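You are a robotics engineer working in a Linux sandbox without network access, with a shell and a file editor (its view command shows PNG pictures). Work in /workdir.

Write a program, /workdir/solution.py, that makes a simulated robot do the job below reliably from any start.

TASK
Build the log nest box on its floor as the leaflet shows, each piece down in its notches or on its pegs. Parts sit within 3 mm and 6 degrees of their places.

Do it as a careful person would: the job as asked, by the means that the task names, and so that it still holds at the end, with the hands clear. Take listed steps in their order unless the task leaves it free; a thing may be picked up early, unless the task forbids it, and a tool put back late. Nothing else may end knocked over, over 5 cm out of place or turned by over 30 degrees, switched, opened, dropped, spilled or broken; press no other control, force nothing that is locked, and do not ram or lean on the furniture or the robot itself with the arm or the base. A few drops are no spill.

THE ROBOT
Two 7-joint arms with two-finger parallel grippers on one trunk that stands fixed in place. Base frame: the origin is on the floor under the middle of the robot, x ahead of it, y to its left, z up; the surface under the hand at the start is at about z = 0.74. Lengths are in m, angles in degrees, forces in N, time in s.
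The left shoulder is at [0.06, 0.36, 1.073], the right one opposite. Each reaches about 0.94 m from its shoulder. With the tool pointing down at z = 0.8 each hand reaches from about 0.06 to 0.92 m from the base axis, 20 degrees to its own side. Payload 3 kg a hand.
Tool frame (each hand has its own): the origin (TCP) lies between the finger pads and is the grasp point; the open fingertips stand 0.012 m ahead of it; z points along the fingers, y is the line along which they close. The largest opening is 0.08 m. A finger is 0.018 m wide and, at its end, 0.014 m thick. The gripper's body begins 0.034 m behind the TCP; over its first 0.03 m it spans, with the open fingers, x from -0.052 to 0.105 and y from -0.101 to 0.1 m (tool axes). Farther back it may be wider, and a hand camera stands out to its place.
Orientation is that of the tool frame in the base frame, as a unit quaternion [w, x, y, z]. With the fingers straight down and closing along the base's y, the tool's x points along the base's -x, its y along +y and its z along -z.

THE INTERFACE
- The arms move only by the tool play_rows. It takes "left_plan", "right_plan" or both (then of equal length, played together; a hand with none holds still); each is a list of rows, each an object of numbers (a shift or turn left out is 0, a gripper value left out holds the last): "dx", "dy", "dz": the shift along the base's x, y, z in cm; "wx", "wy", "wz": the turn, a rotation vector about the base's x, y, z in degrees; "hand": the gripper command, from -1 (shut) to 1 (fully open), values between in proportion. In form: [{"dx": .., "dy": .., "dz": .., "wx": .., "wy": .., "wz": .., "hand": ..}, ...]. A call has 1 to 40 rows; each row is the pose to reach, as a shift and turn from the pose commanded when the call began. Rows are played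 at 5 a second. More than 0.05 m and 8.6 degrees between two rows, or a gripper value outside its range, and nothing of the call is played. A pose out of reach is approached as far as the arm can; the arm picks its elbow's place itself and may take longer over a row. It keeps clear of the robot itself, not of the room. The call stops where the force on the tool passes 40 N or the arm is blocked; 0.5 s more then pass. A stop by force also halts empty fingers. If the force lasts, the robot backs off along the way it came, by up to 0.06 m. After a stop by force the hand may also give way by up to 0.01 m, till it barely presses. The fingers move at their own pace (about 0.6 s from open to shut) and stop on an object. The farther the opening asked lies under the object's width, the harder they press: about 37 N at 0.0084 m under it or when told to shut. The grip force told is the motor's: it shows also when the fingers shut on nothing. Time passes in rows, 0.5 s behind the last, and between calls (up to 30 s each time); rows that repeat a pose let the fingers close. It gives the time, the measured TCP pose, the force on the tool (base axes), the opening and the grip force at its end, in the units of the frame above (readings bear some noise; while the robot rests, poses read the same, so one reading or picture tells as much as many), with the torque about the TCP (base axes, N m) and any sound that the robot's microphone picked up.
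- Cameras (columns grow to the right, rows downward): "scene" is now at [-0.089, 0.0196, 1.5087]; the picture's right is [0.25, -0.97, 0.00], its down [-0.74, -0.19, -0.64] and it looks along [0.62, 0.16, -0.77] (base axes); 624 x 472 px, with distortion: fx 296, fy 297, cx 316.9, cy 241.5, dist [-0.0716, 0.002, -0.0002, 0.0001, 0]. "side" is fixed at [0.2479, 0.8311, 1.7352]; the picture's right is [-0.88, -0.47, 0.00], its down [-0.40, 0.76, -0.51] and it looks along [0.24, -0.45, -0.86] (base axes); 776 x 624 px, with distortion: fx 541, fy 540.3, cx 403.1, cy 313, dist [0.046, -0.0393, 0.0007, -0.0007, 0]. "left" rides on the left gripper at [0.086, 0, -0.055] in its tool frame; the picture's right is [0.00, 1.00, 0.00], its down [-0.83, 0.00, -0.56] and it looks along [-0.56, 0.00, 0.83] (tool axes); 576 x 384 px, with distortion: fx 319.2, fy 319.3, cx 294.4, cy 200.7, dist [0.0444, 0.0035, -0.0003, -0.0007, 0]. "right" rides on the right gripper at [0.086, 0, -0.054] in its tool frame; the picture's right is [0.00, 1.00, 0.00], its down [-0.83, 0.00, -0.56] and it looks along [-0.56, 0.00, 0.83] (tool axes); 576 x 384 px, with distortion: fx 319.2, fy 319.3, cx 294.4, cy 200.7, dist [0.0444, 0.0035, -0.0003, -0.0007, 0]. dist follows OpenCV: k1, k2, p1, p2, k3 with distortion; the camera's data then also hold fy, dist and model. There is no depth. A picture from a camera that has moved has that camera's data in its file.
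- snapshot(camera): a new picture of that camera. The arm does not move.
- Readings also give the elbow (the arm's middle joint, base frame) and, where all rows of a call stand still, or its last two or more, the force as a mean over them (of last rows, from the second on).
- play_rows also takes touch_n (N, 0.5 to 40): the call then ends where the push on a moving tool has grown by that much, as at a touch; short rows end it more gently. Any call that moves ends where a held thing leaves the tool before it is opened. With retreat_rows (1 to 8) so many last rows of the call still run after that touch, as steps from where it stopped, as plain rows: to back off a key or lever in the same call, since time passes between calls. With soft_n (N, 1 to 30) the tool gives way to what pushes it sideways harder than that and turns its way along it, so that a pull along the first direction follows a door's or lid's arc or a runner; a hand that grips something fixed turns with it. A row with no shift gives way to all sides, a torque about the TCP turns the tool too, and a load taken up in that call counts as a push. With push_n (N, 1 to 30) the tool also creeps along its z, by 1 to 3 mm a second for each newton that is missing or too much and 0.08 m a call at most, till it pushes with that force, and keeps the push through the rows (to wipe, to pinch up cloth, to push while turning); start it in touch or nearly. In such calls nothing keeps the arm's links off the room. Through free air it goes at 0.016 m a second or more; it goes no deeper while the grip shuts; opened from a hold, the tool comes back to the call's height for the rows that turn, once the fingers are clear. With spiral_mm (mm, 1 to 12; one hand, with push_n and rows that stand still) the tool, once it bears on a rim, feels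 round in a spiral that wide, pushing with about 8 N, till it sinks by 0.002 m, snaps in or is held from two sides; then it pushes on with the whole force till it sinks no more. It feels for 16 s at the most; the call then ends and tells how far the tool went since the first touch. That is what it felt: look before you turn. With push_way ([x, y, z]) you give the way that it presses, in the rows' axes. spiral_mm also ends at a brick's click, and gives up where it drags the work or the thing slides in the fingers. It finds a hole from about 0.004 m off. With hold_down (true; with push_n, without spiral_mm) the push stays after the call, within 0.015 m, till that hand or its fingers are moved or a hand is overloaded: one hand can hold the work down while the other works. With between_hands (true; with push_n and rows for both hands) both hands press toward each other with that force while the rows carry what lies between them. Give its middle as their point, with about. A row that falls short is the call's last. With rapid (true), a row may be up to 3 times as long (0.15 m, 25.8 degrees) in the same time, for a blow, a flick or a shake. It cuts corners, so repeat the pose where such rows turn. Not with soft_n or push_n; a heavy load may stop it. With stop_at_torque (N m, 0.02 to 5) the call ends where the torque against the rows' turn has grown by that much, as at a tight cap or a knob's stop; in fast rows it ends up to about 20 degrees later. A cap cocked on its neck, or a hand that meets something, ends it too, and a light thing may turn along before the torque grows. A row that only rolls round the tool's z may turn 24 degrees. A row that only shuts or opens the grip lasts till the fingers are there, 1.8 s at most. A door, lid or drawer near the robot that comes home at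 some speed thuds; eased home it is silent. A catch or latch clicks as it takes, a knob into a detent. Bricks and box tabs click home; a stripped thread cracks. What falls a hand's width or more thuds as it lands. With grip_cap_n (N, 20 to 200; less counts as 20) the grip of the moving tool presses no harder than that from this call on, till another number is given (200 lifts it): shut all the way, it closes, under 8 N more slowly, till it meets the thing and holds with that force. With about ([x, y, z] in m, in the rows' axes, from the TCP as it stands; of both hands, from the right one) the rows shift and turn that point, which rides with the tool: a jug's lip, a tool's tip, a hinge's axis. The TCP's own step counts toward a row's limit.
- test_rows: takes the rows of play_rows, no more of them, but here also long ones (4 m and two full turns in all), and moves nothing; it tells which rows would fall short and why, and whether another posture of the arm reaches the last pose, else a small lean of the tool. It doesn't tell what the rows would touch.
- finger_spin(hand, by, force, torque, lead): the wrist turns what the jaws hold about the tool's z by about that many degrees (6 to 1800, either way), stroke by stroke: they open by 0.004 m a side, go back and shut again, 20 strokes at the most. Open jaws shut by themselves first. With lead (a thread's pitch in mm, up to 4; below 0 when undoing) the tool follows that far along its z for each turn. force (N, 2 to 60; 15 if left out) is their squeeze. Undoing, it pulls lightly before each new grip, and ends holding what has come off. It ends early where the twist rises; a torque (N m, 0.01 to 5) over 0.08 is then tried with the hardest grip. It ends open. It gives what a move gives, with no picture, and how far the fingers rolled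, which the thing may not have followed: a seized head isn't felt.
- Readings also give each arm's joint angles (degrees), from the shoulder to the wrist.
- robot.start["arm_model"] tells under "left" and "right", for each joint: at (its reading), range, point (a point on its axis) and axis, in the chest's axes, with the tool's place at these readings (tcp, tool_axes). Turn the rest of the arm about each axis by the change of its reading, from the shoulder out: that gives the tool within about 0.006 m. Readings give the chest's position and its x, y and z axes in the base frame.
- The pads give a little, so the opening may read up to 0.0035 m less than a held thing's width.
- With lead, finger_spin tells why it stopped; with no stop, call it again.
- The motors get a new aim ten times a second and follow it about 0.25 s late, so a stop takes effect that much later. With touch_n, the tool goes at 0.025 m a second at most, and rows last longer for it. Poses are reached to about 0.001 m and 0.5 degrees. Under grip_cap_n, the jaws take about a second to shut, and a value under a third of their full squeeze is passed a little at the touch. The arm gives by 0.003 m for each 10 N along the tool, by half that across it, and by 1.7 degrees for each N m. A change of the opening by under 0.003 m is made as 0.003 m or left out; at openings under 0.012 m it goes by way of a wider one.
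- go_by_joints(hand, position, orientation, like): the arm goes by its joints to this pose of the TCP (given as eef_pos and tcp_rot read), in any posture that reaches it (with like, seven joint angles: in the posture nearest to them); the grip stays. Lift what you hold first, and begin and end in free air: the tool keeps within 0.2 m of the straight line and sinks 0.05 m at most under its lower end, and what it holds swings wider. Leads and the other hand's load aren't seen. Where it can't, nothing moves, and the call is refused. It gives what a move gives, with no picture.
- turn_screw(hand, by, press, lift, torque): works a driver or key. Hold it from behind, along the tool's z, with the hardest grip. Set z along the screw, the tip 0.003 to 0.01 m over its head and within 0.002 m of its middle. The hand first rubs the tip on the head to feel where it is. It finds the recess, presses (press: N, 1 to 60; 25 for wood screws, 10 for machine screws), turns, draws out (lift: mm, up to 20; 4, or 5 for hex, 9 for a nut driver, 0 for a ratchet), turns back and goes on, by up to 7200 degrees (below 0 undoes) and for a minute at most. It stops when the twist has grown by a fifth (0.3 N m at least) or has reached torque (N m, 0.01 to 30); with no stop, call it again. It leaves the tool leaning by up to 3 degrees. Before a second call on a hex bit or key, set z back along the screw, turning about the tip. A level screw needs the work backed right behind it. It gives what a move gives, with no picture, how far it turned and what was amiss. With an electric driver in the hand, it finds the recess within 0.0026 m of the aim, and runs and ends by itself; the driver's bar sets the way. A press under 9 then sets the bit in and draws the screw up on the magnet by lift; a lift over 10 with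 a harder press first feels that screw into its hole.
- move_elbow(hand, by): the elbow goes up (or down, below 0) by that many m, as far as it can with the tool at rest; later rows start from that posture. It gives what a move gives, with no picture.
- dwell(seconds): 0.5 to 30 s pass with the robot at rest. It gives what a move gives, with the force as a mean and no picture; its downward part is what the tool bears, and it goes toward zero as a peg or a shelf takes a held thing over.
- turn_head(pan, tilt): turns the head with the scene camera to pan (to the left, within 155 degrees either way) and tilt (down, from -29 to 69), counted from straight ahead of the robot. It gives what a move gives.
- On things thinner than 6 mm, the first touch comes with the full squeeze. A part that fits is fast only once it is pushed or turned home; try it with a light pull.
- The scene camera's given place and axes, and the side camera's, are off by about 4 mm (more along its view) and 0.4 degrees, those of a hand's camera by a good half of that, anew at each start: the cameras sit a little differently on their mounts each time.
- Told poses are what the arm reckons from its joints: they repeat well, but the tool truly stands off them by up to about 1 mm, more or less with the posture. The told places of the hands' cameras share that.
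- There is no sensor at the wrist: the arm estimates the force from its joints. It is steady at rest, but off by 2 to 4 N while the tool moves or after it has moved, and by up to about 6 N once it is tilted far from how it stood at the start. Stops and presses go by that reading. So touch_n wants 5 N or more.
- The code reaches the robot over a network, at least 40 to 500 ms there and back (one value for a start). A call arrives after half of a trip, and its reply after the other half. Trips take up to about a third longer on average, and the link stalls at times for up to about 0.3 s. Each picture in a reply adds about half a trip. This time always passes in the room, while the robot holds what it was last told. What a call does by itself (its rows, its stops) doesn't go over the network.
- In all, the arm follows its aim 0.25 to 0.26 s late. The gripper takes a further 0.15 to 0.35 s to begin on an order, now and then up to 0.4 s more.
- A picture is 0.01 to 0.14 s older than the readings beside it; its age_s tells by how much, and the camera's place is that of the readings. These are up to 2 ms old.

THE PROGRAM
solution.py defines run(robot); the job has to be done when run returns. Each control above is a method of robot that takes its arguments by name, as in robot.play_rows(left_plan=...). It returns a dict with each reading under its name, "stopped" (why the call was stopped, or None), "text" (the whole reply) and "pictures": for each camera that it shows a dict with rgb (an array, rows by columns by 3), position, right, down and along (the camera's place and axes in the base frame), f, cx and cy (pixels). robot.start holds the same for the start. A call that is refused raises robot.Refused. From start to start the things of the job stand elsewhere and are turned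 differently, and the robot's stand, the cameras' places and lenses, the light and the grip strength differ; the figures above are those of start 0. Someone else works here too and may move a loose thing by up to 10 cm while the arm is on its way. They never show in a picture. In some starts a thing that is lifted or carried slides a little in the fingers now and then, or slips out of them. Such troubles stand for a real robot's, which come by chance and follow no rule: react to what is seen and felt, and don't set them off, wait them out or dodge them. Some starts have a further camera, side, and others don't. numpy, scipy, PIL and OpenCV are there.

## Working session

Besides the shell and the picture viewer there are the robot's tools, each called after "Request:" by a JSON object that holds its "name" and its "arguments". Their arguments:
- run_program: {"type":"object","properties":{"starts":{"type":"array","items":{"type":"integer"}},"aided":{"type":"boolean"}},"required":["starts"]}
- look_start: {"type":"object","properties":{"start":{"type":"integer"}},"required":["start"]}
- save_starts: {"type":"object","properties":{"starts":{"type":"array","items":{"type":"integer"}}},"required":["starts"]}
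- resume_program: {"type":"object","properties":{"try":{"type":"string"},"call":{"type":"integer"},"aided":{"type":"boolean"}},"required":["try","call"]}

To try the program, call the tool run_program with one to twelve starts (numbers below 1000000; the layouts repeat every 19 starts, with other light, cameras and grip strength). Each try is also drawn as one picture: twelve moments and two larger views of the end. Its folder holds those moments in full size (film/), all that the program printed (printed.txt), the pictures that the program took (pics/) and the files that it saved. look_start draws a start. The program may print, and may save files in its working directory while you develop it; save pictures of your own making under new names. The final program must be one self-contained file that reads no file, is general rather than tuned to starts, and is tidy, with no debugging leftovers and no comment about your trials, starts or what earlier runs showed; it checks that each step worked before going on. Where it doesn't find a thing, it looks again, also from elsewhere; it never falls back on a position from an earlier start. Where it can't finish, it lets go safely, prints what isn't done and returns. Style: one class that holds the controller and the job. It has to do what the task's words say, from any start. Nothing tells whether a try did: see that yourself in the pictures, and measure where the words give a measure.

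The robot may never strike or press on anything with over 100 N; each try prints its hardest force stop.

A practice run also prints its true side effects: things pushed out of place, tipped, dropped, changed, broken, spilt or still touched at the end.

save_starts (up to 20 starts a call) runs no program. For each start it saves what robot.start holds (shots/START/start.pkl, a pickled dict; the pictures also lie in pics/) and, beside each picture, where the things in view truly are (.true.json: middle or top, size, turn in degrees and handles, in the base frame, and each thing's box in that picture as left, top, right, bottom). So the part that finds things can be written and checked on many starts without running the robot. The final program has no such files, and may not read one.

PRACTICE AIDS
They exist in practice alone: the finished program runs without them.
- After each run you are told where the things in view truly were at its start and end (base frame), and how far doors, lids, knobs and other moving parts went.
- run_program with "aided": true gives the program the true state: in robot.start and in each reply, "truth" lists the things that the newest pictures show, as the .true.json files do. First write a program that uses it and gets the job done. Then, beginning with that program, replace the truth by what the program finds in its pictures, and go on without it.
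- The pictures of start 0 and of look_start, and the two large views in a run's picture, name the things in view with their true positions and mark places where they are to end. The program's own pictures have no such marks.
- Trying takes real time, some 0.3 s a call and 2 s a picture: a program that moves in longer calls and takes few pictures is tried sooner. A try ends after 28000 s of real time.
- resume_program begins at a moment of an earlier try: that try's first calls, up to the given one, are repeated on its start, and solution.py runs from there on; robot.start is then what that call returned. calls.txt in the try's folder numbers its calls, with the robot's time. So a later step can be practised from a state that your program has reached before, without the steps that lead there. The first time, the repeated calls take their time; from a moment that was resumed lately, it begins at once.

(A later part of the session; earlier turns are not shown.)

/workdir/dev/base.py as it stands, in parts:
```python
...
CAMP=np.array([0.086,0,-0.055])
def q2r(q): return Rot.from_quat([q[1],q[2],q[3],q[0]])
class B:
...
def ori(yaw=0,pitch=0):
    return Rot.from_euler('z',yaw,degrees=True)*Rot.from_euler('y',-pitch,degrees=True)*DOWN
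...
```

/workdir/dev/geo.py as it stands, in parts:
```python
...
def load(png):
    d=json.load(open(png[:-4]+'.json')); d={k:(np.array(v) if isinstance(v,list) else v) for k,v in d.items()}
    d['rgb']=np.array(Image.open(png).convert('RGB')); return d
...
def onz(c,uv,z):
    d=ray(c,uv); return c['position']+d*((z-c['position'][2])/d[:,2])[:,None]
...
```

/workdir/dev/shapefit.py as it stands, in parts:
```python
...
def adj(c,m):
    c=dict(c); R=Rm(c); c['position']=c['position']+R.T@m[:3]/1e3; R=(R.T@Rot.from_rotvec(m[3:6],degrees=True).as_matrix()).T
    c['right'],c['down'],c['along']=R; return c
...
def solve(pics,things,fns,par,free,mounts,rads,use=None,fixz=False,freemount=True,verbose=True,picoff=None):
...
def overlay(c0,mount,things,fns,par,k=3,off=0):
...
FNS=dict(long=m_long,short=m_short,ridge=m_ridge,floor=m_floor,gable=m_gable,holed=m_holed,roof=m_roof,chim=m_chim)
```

View /workdir/v/a.png

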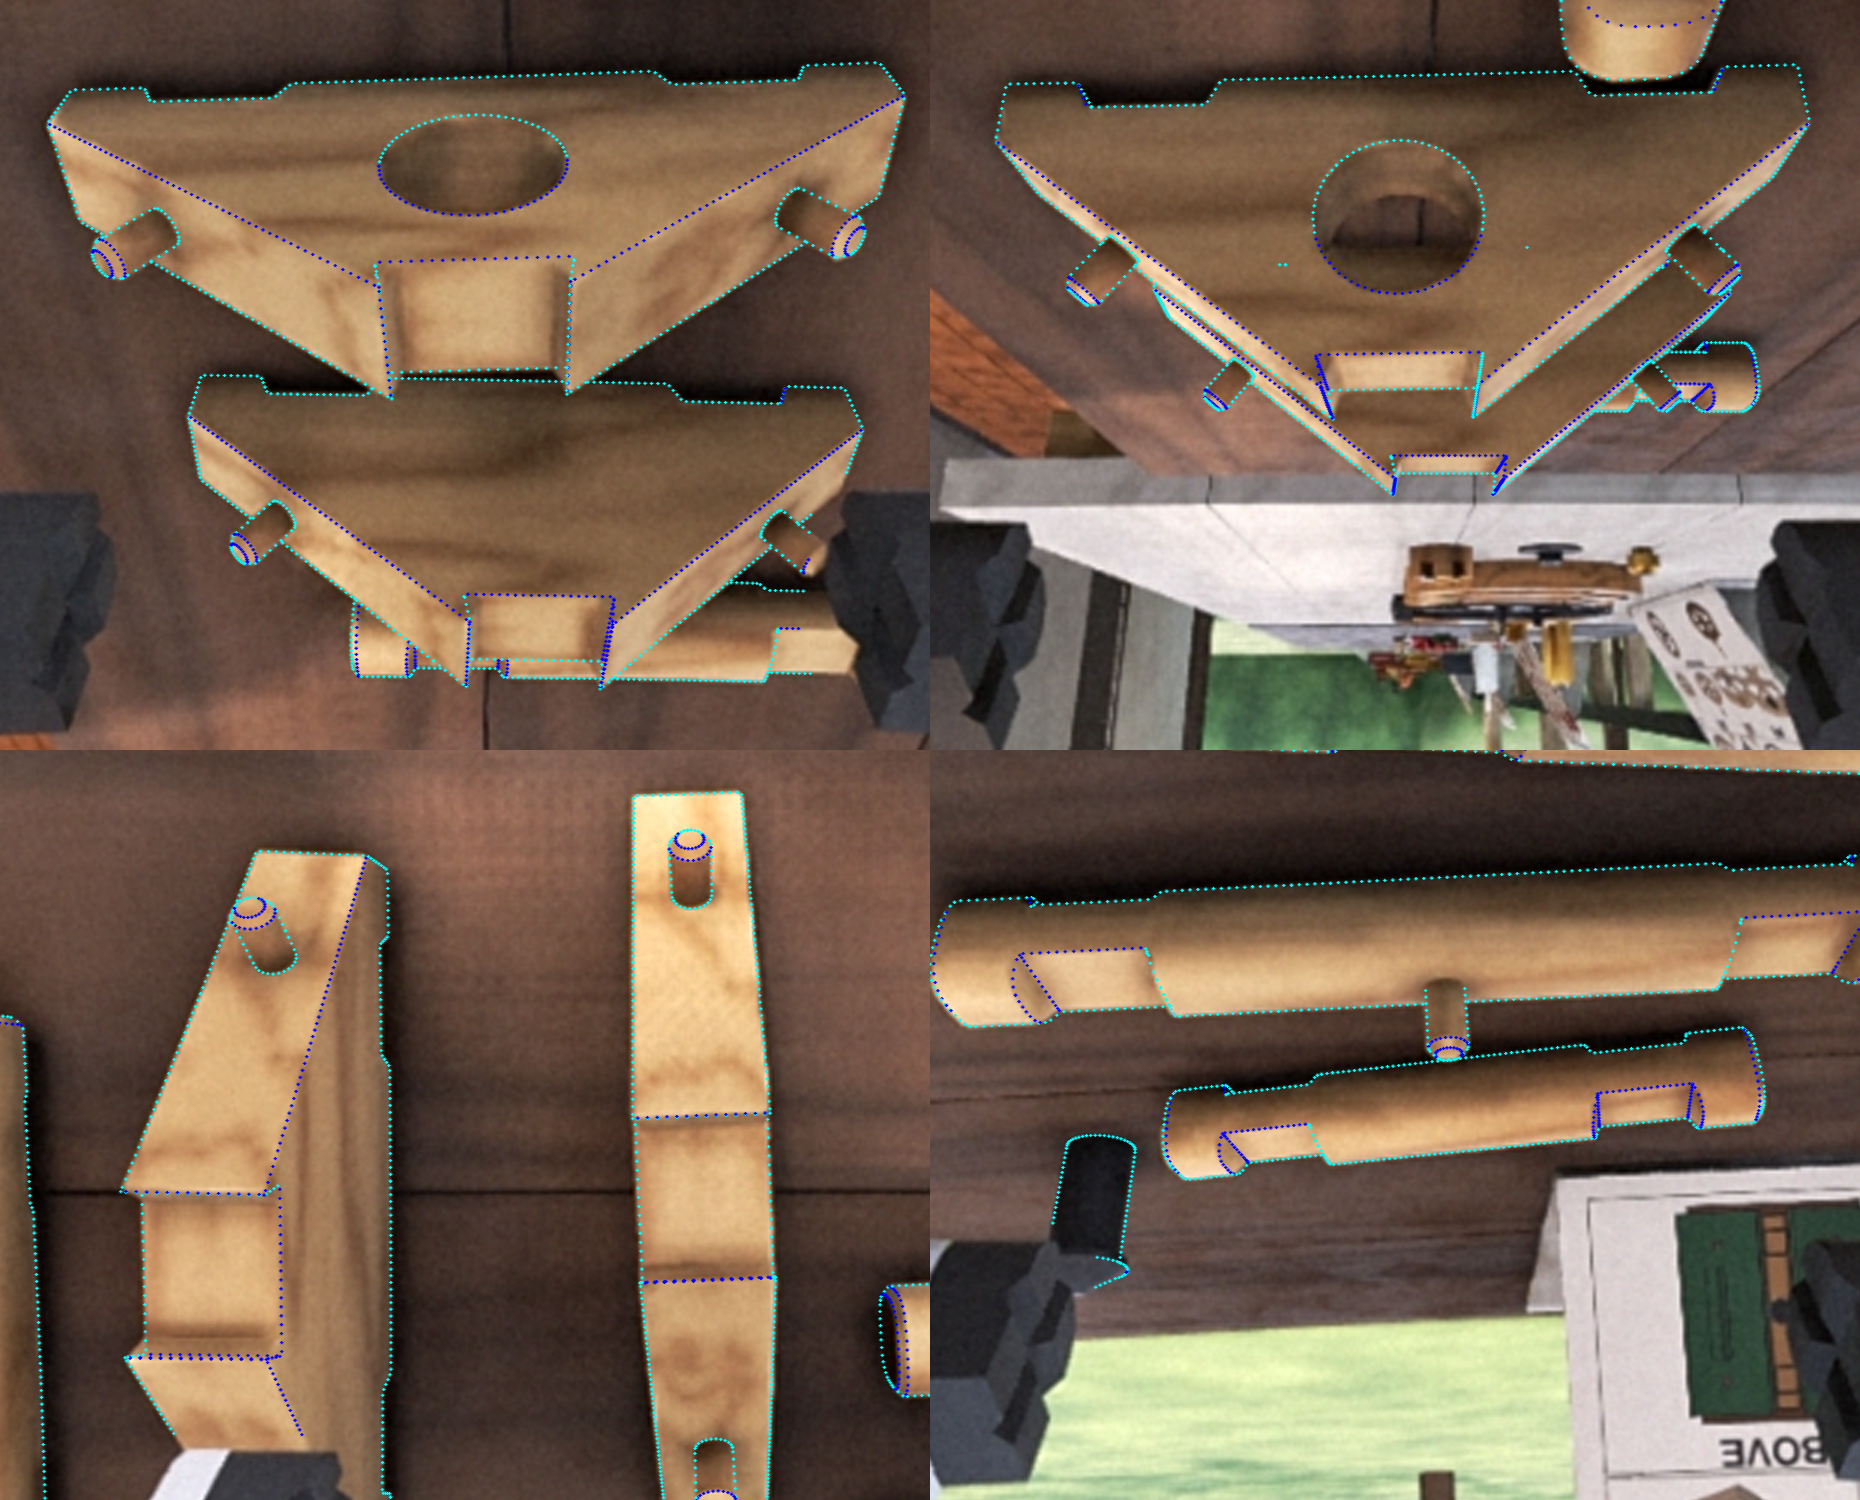

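View /workdir/v/b.png

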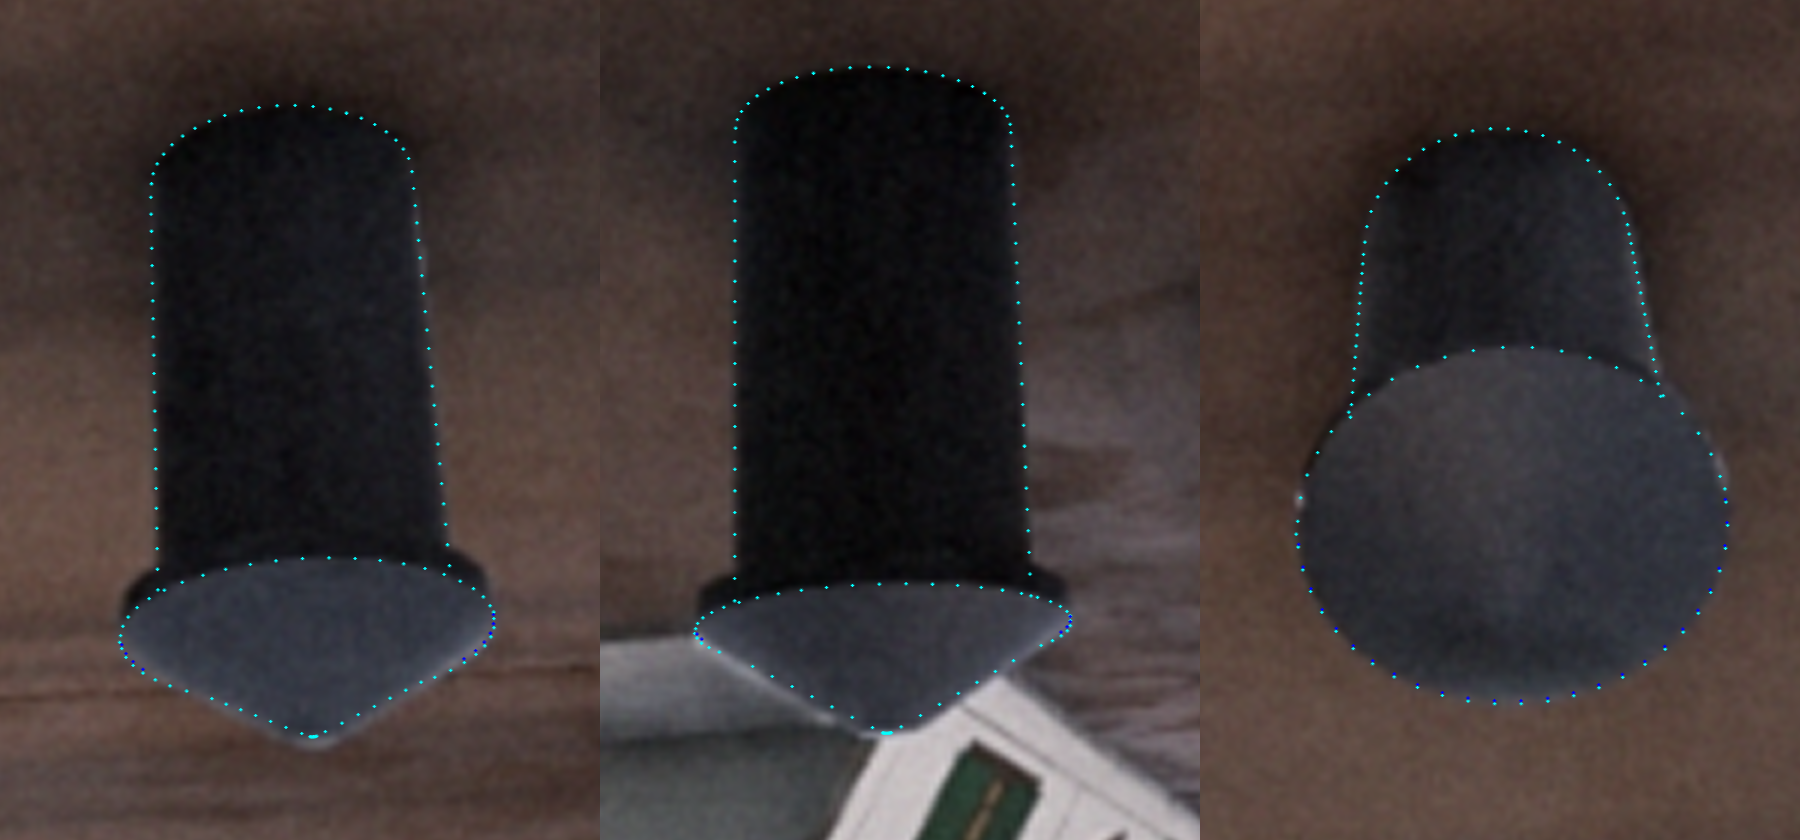

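```bash
cd /workdir; ls runs/004_start0/pics/*left.png | tail -4; cat > dev/fit4.py <<'E'
import sys,glob; sys.path.insert(0,'dev')
from shapefit import *
p='runs/004_start0/pics/'
par,mounts,things=pickle.load(open('dev/fit1.pkl','rb'))
ks=[f.split('/')[-1][:3] for f in sorted(glob.glob(p+'*left.png'))[-4:]]
pics={k:(load(p+k+'_left.png'),'L') for k in ks}
C={k:adj(v[0],mounts['L']) for k,v in pics.items()}
h=onz(C['029'],[[139,245],[349,137]],.745); print(h,np.linalg.norm(h[1]-h[0])); print(onz(C['029'],[[34,190],[360,33],[433,188]],.745))
d=h[1]-h[0]; things={'r':('roof',[*(h.mean(0)[:2]*1e3),740,np.degrees(np.arctan2(d[1],d[0]))])}
par.update({'RL':196,'RW':100,'RT':5,'HL':90,'HW':12,'HH':16,'hy':0,'hc':1,'or':4.5,'ox':66,'oy':0})
fr='RL RW RT HL HW HH hy or ox oy hc'.split()
po=solve(pics,things,FNS,par,fr,mounts,[12,10,8,6,6,4,4,3,3,2,2],freemount=False)
print({k:round(float(par[k]),2) for k in fr}); print(things)
o=lambda k,s=2:overlay(pics[k][0],mounts['L'],things,FNS,par,s,po[k])
Image.fromarray(np.vstack([np.hstack([o(ks[0]),o(ks[1])]),np.hstack([o(ks[2]),o(ks[3])])])).resize((2000,1333)).save('v/a.png')
E
time python3 dev/fit4.py
```

```text
runs/004_start0/pics/029_left.png
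runs/004_start0/pics/031_left.png
runs/004_start0/pics/034_left.png
runs/004_start0/pics/036_left.png
[[0.47197989 0.74502259 0.745     ]
 [0.54413107 0.63344594 0.745     ]] 0.13287265558653064
[[0.4972626  0.79850694 0.745     ]
 [0.60239551 0.63359752 0.745     ]
 [0.51955805 0.57957418 0.745     ]]
rad 12 n 3150 med 0.197 bias 0.16
rad 10 n 3041 med 0.186 bias -0.06
rad 8 n 3026 med 0.164 bias -0.04
rad 6 n 3024 med 0.151 bias -0.0
rad 6 n 3015 med 0.152 bias -0.0
rad 4 n 3015 med 0.143 bias 0.03
rad 4 n 3013 med 0.143 bias 0.02
rad 3 n 3013 med 0.142 bias 0.03
rad 3 n 3031 med 0.142 bias 0.03
rad 2 n 3031 med 0.143 bias 0.03
rad 2 n 3034 med 0.142 bias 0.03
{'RL': 195.67, 'RW': 99.73, 'RT': 6.37, 'HL': 89.28, 'HW': 14.01, 'HH': 12.75, 'hy': 0.12, 'or': 4.75, 'ox': 66.05, 'oy': 0.02, 'hc': -0.03}
{'r': ('roof', array([508.15831613, 689.52064199, 739.99902946, -57.23259533]))}
real	0m2.718s
user	0m3.487s
sys	0m0.068s
```

View /workdir/v/a.png

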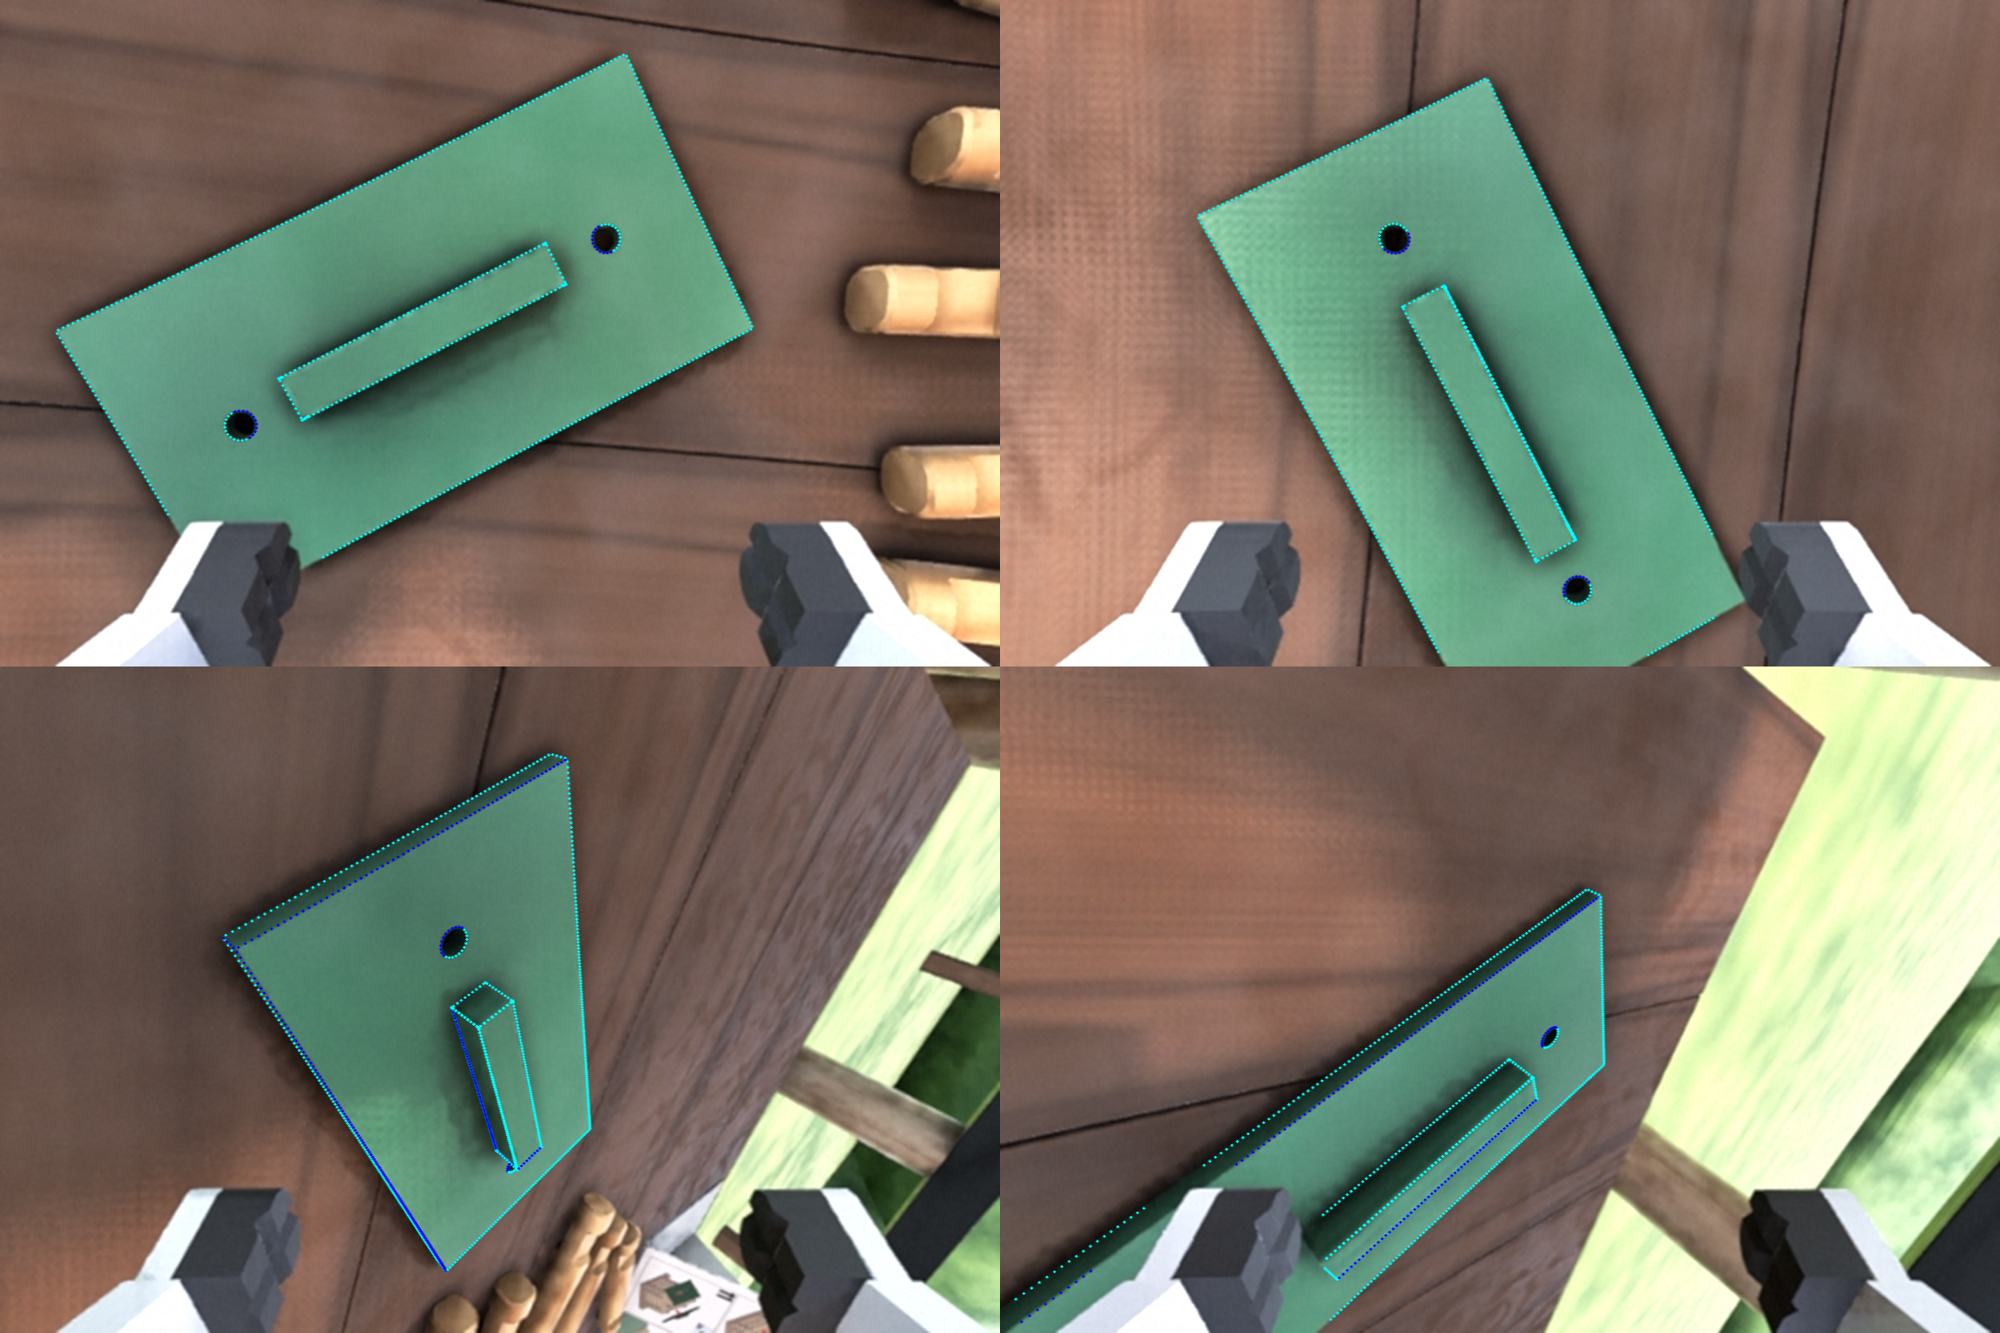

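```bash
cd /workdir; cat dev/base.py > solution.py; cat >> solution.py <<'E'
def both(b,L,R):
    rows={}
    for h,(p,r) in (('left',L),('right',R)): rows[h]=b.rows(h,p,r,hold=1)
    n=max(map(len,rows.values()))
    o=b.r.play_rows(**{h+'_plan':r+[r[-1]]*(n-len(r)) for h,r in rows.items()})
    for h,(p,r) in (('left',L),('right',R)):
        b.p[h]=np.array(o[h+'_eef_pos']); b.R[h]=q2r(o[h+'_tcp_rot']); print(h,np.round(b.p[h]-p,4),o[h+'_joint angles'],o['stopped'])
def run(robot):
    b=B(robot)
    R=ori(0,-16)
    t=lambda x,y,z=1.16:(np.array([x,y,z])-R.apply(CAMP),R)
    both(b,t(.35,.62),t(.35,-.22)); robot.snapshot(camera='left'); robot.snapshot(camera='right')
    both(b,t(.58,.62),t(.58,-.22)); robot.snapshot(camera='left'); robot.snapshot(camera='right')
    both(b,t(.58,.22),t(.45,-.45)); robot.snapshot(camera='left')
    both(b,t(.35,.22),t(.35,-.45)); robot.snapshot(camera='left')
    o=robot.test_rows(left_plan=[dict(dx=10,dy=0,dz=-20),dict(dx=60,dy=-30,dz=-20),dict(dx=10,dy=0,dz=-20,wz=150)])
    print(o['text']); print({k:v for k,v in o.items() if k not in('text','truth')})
E
```

```text
(no output)
```

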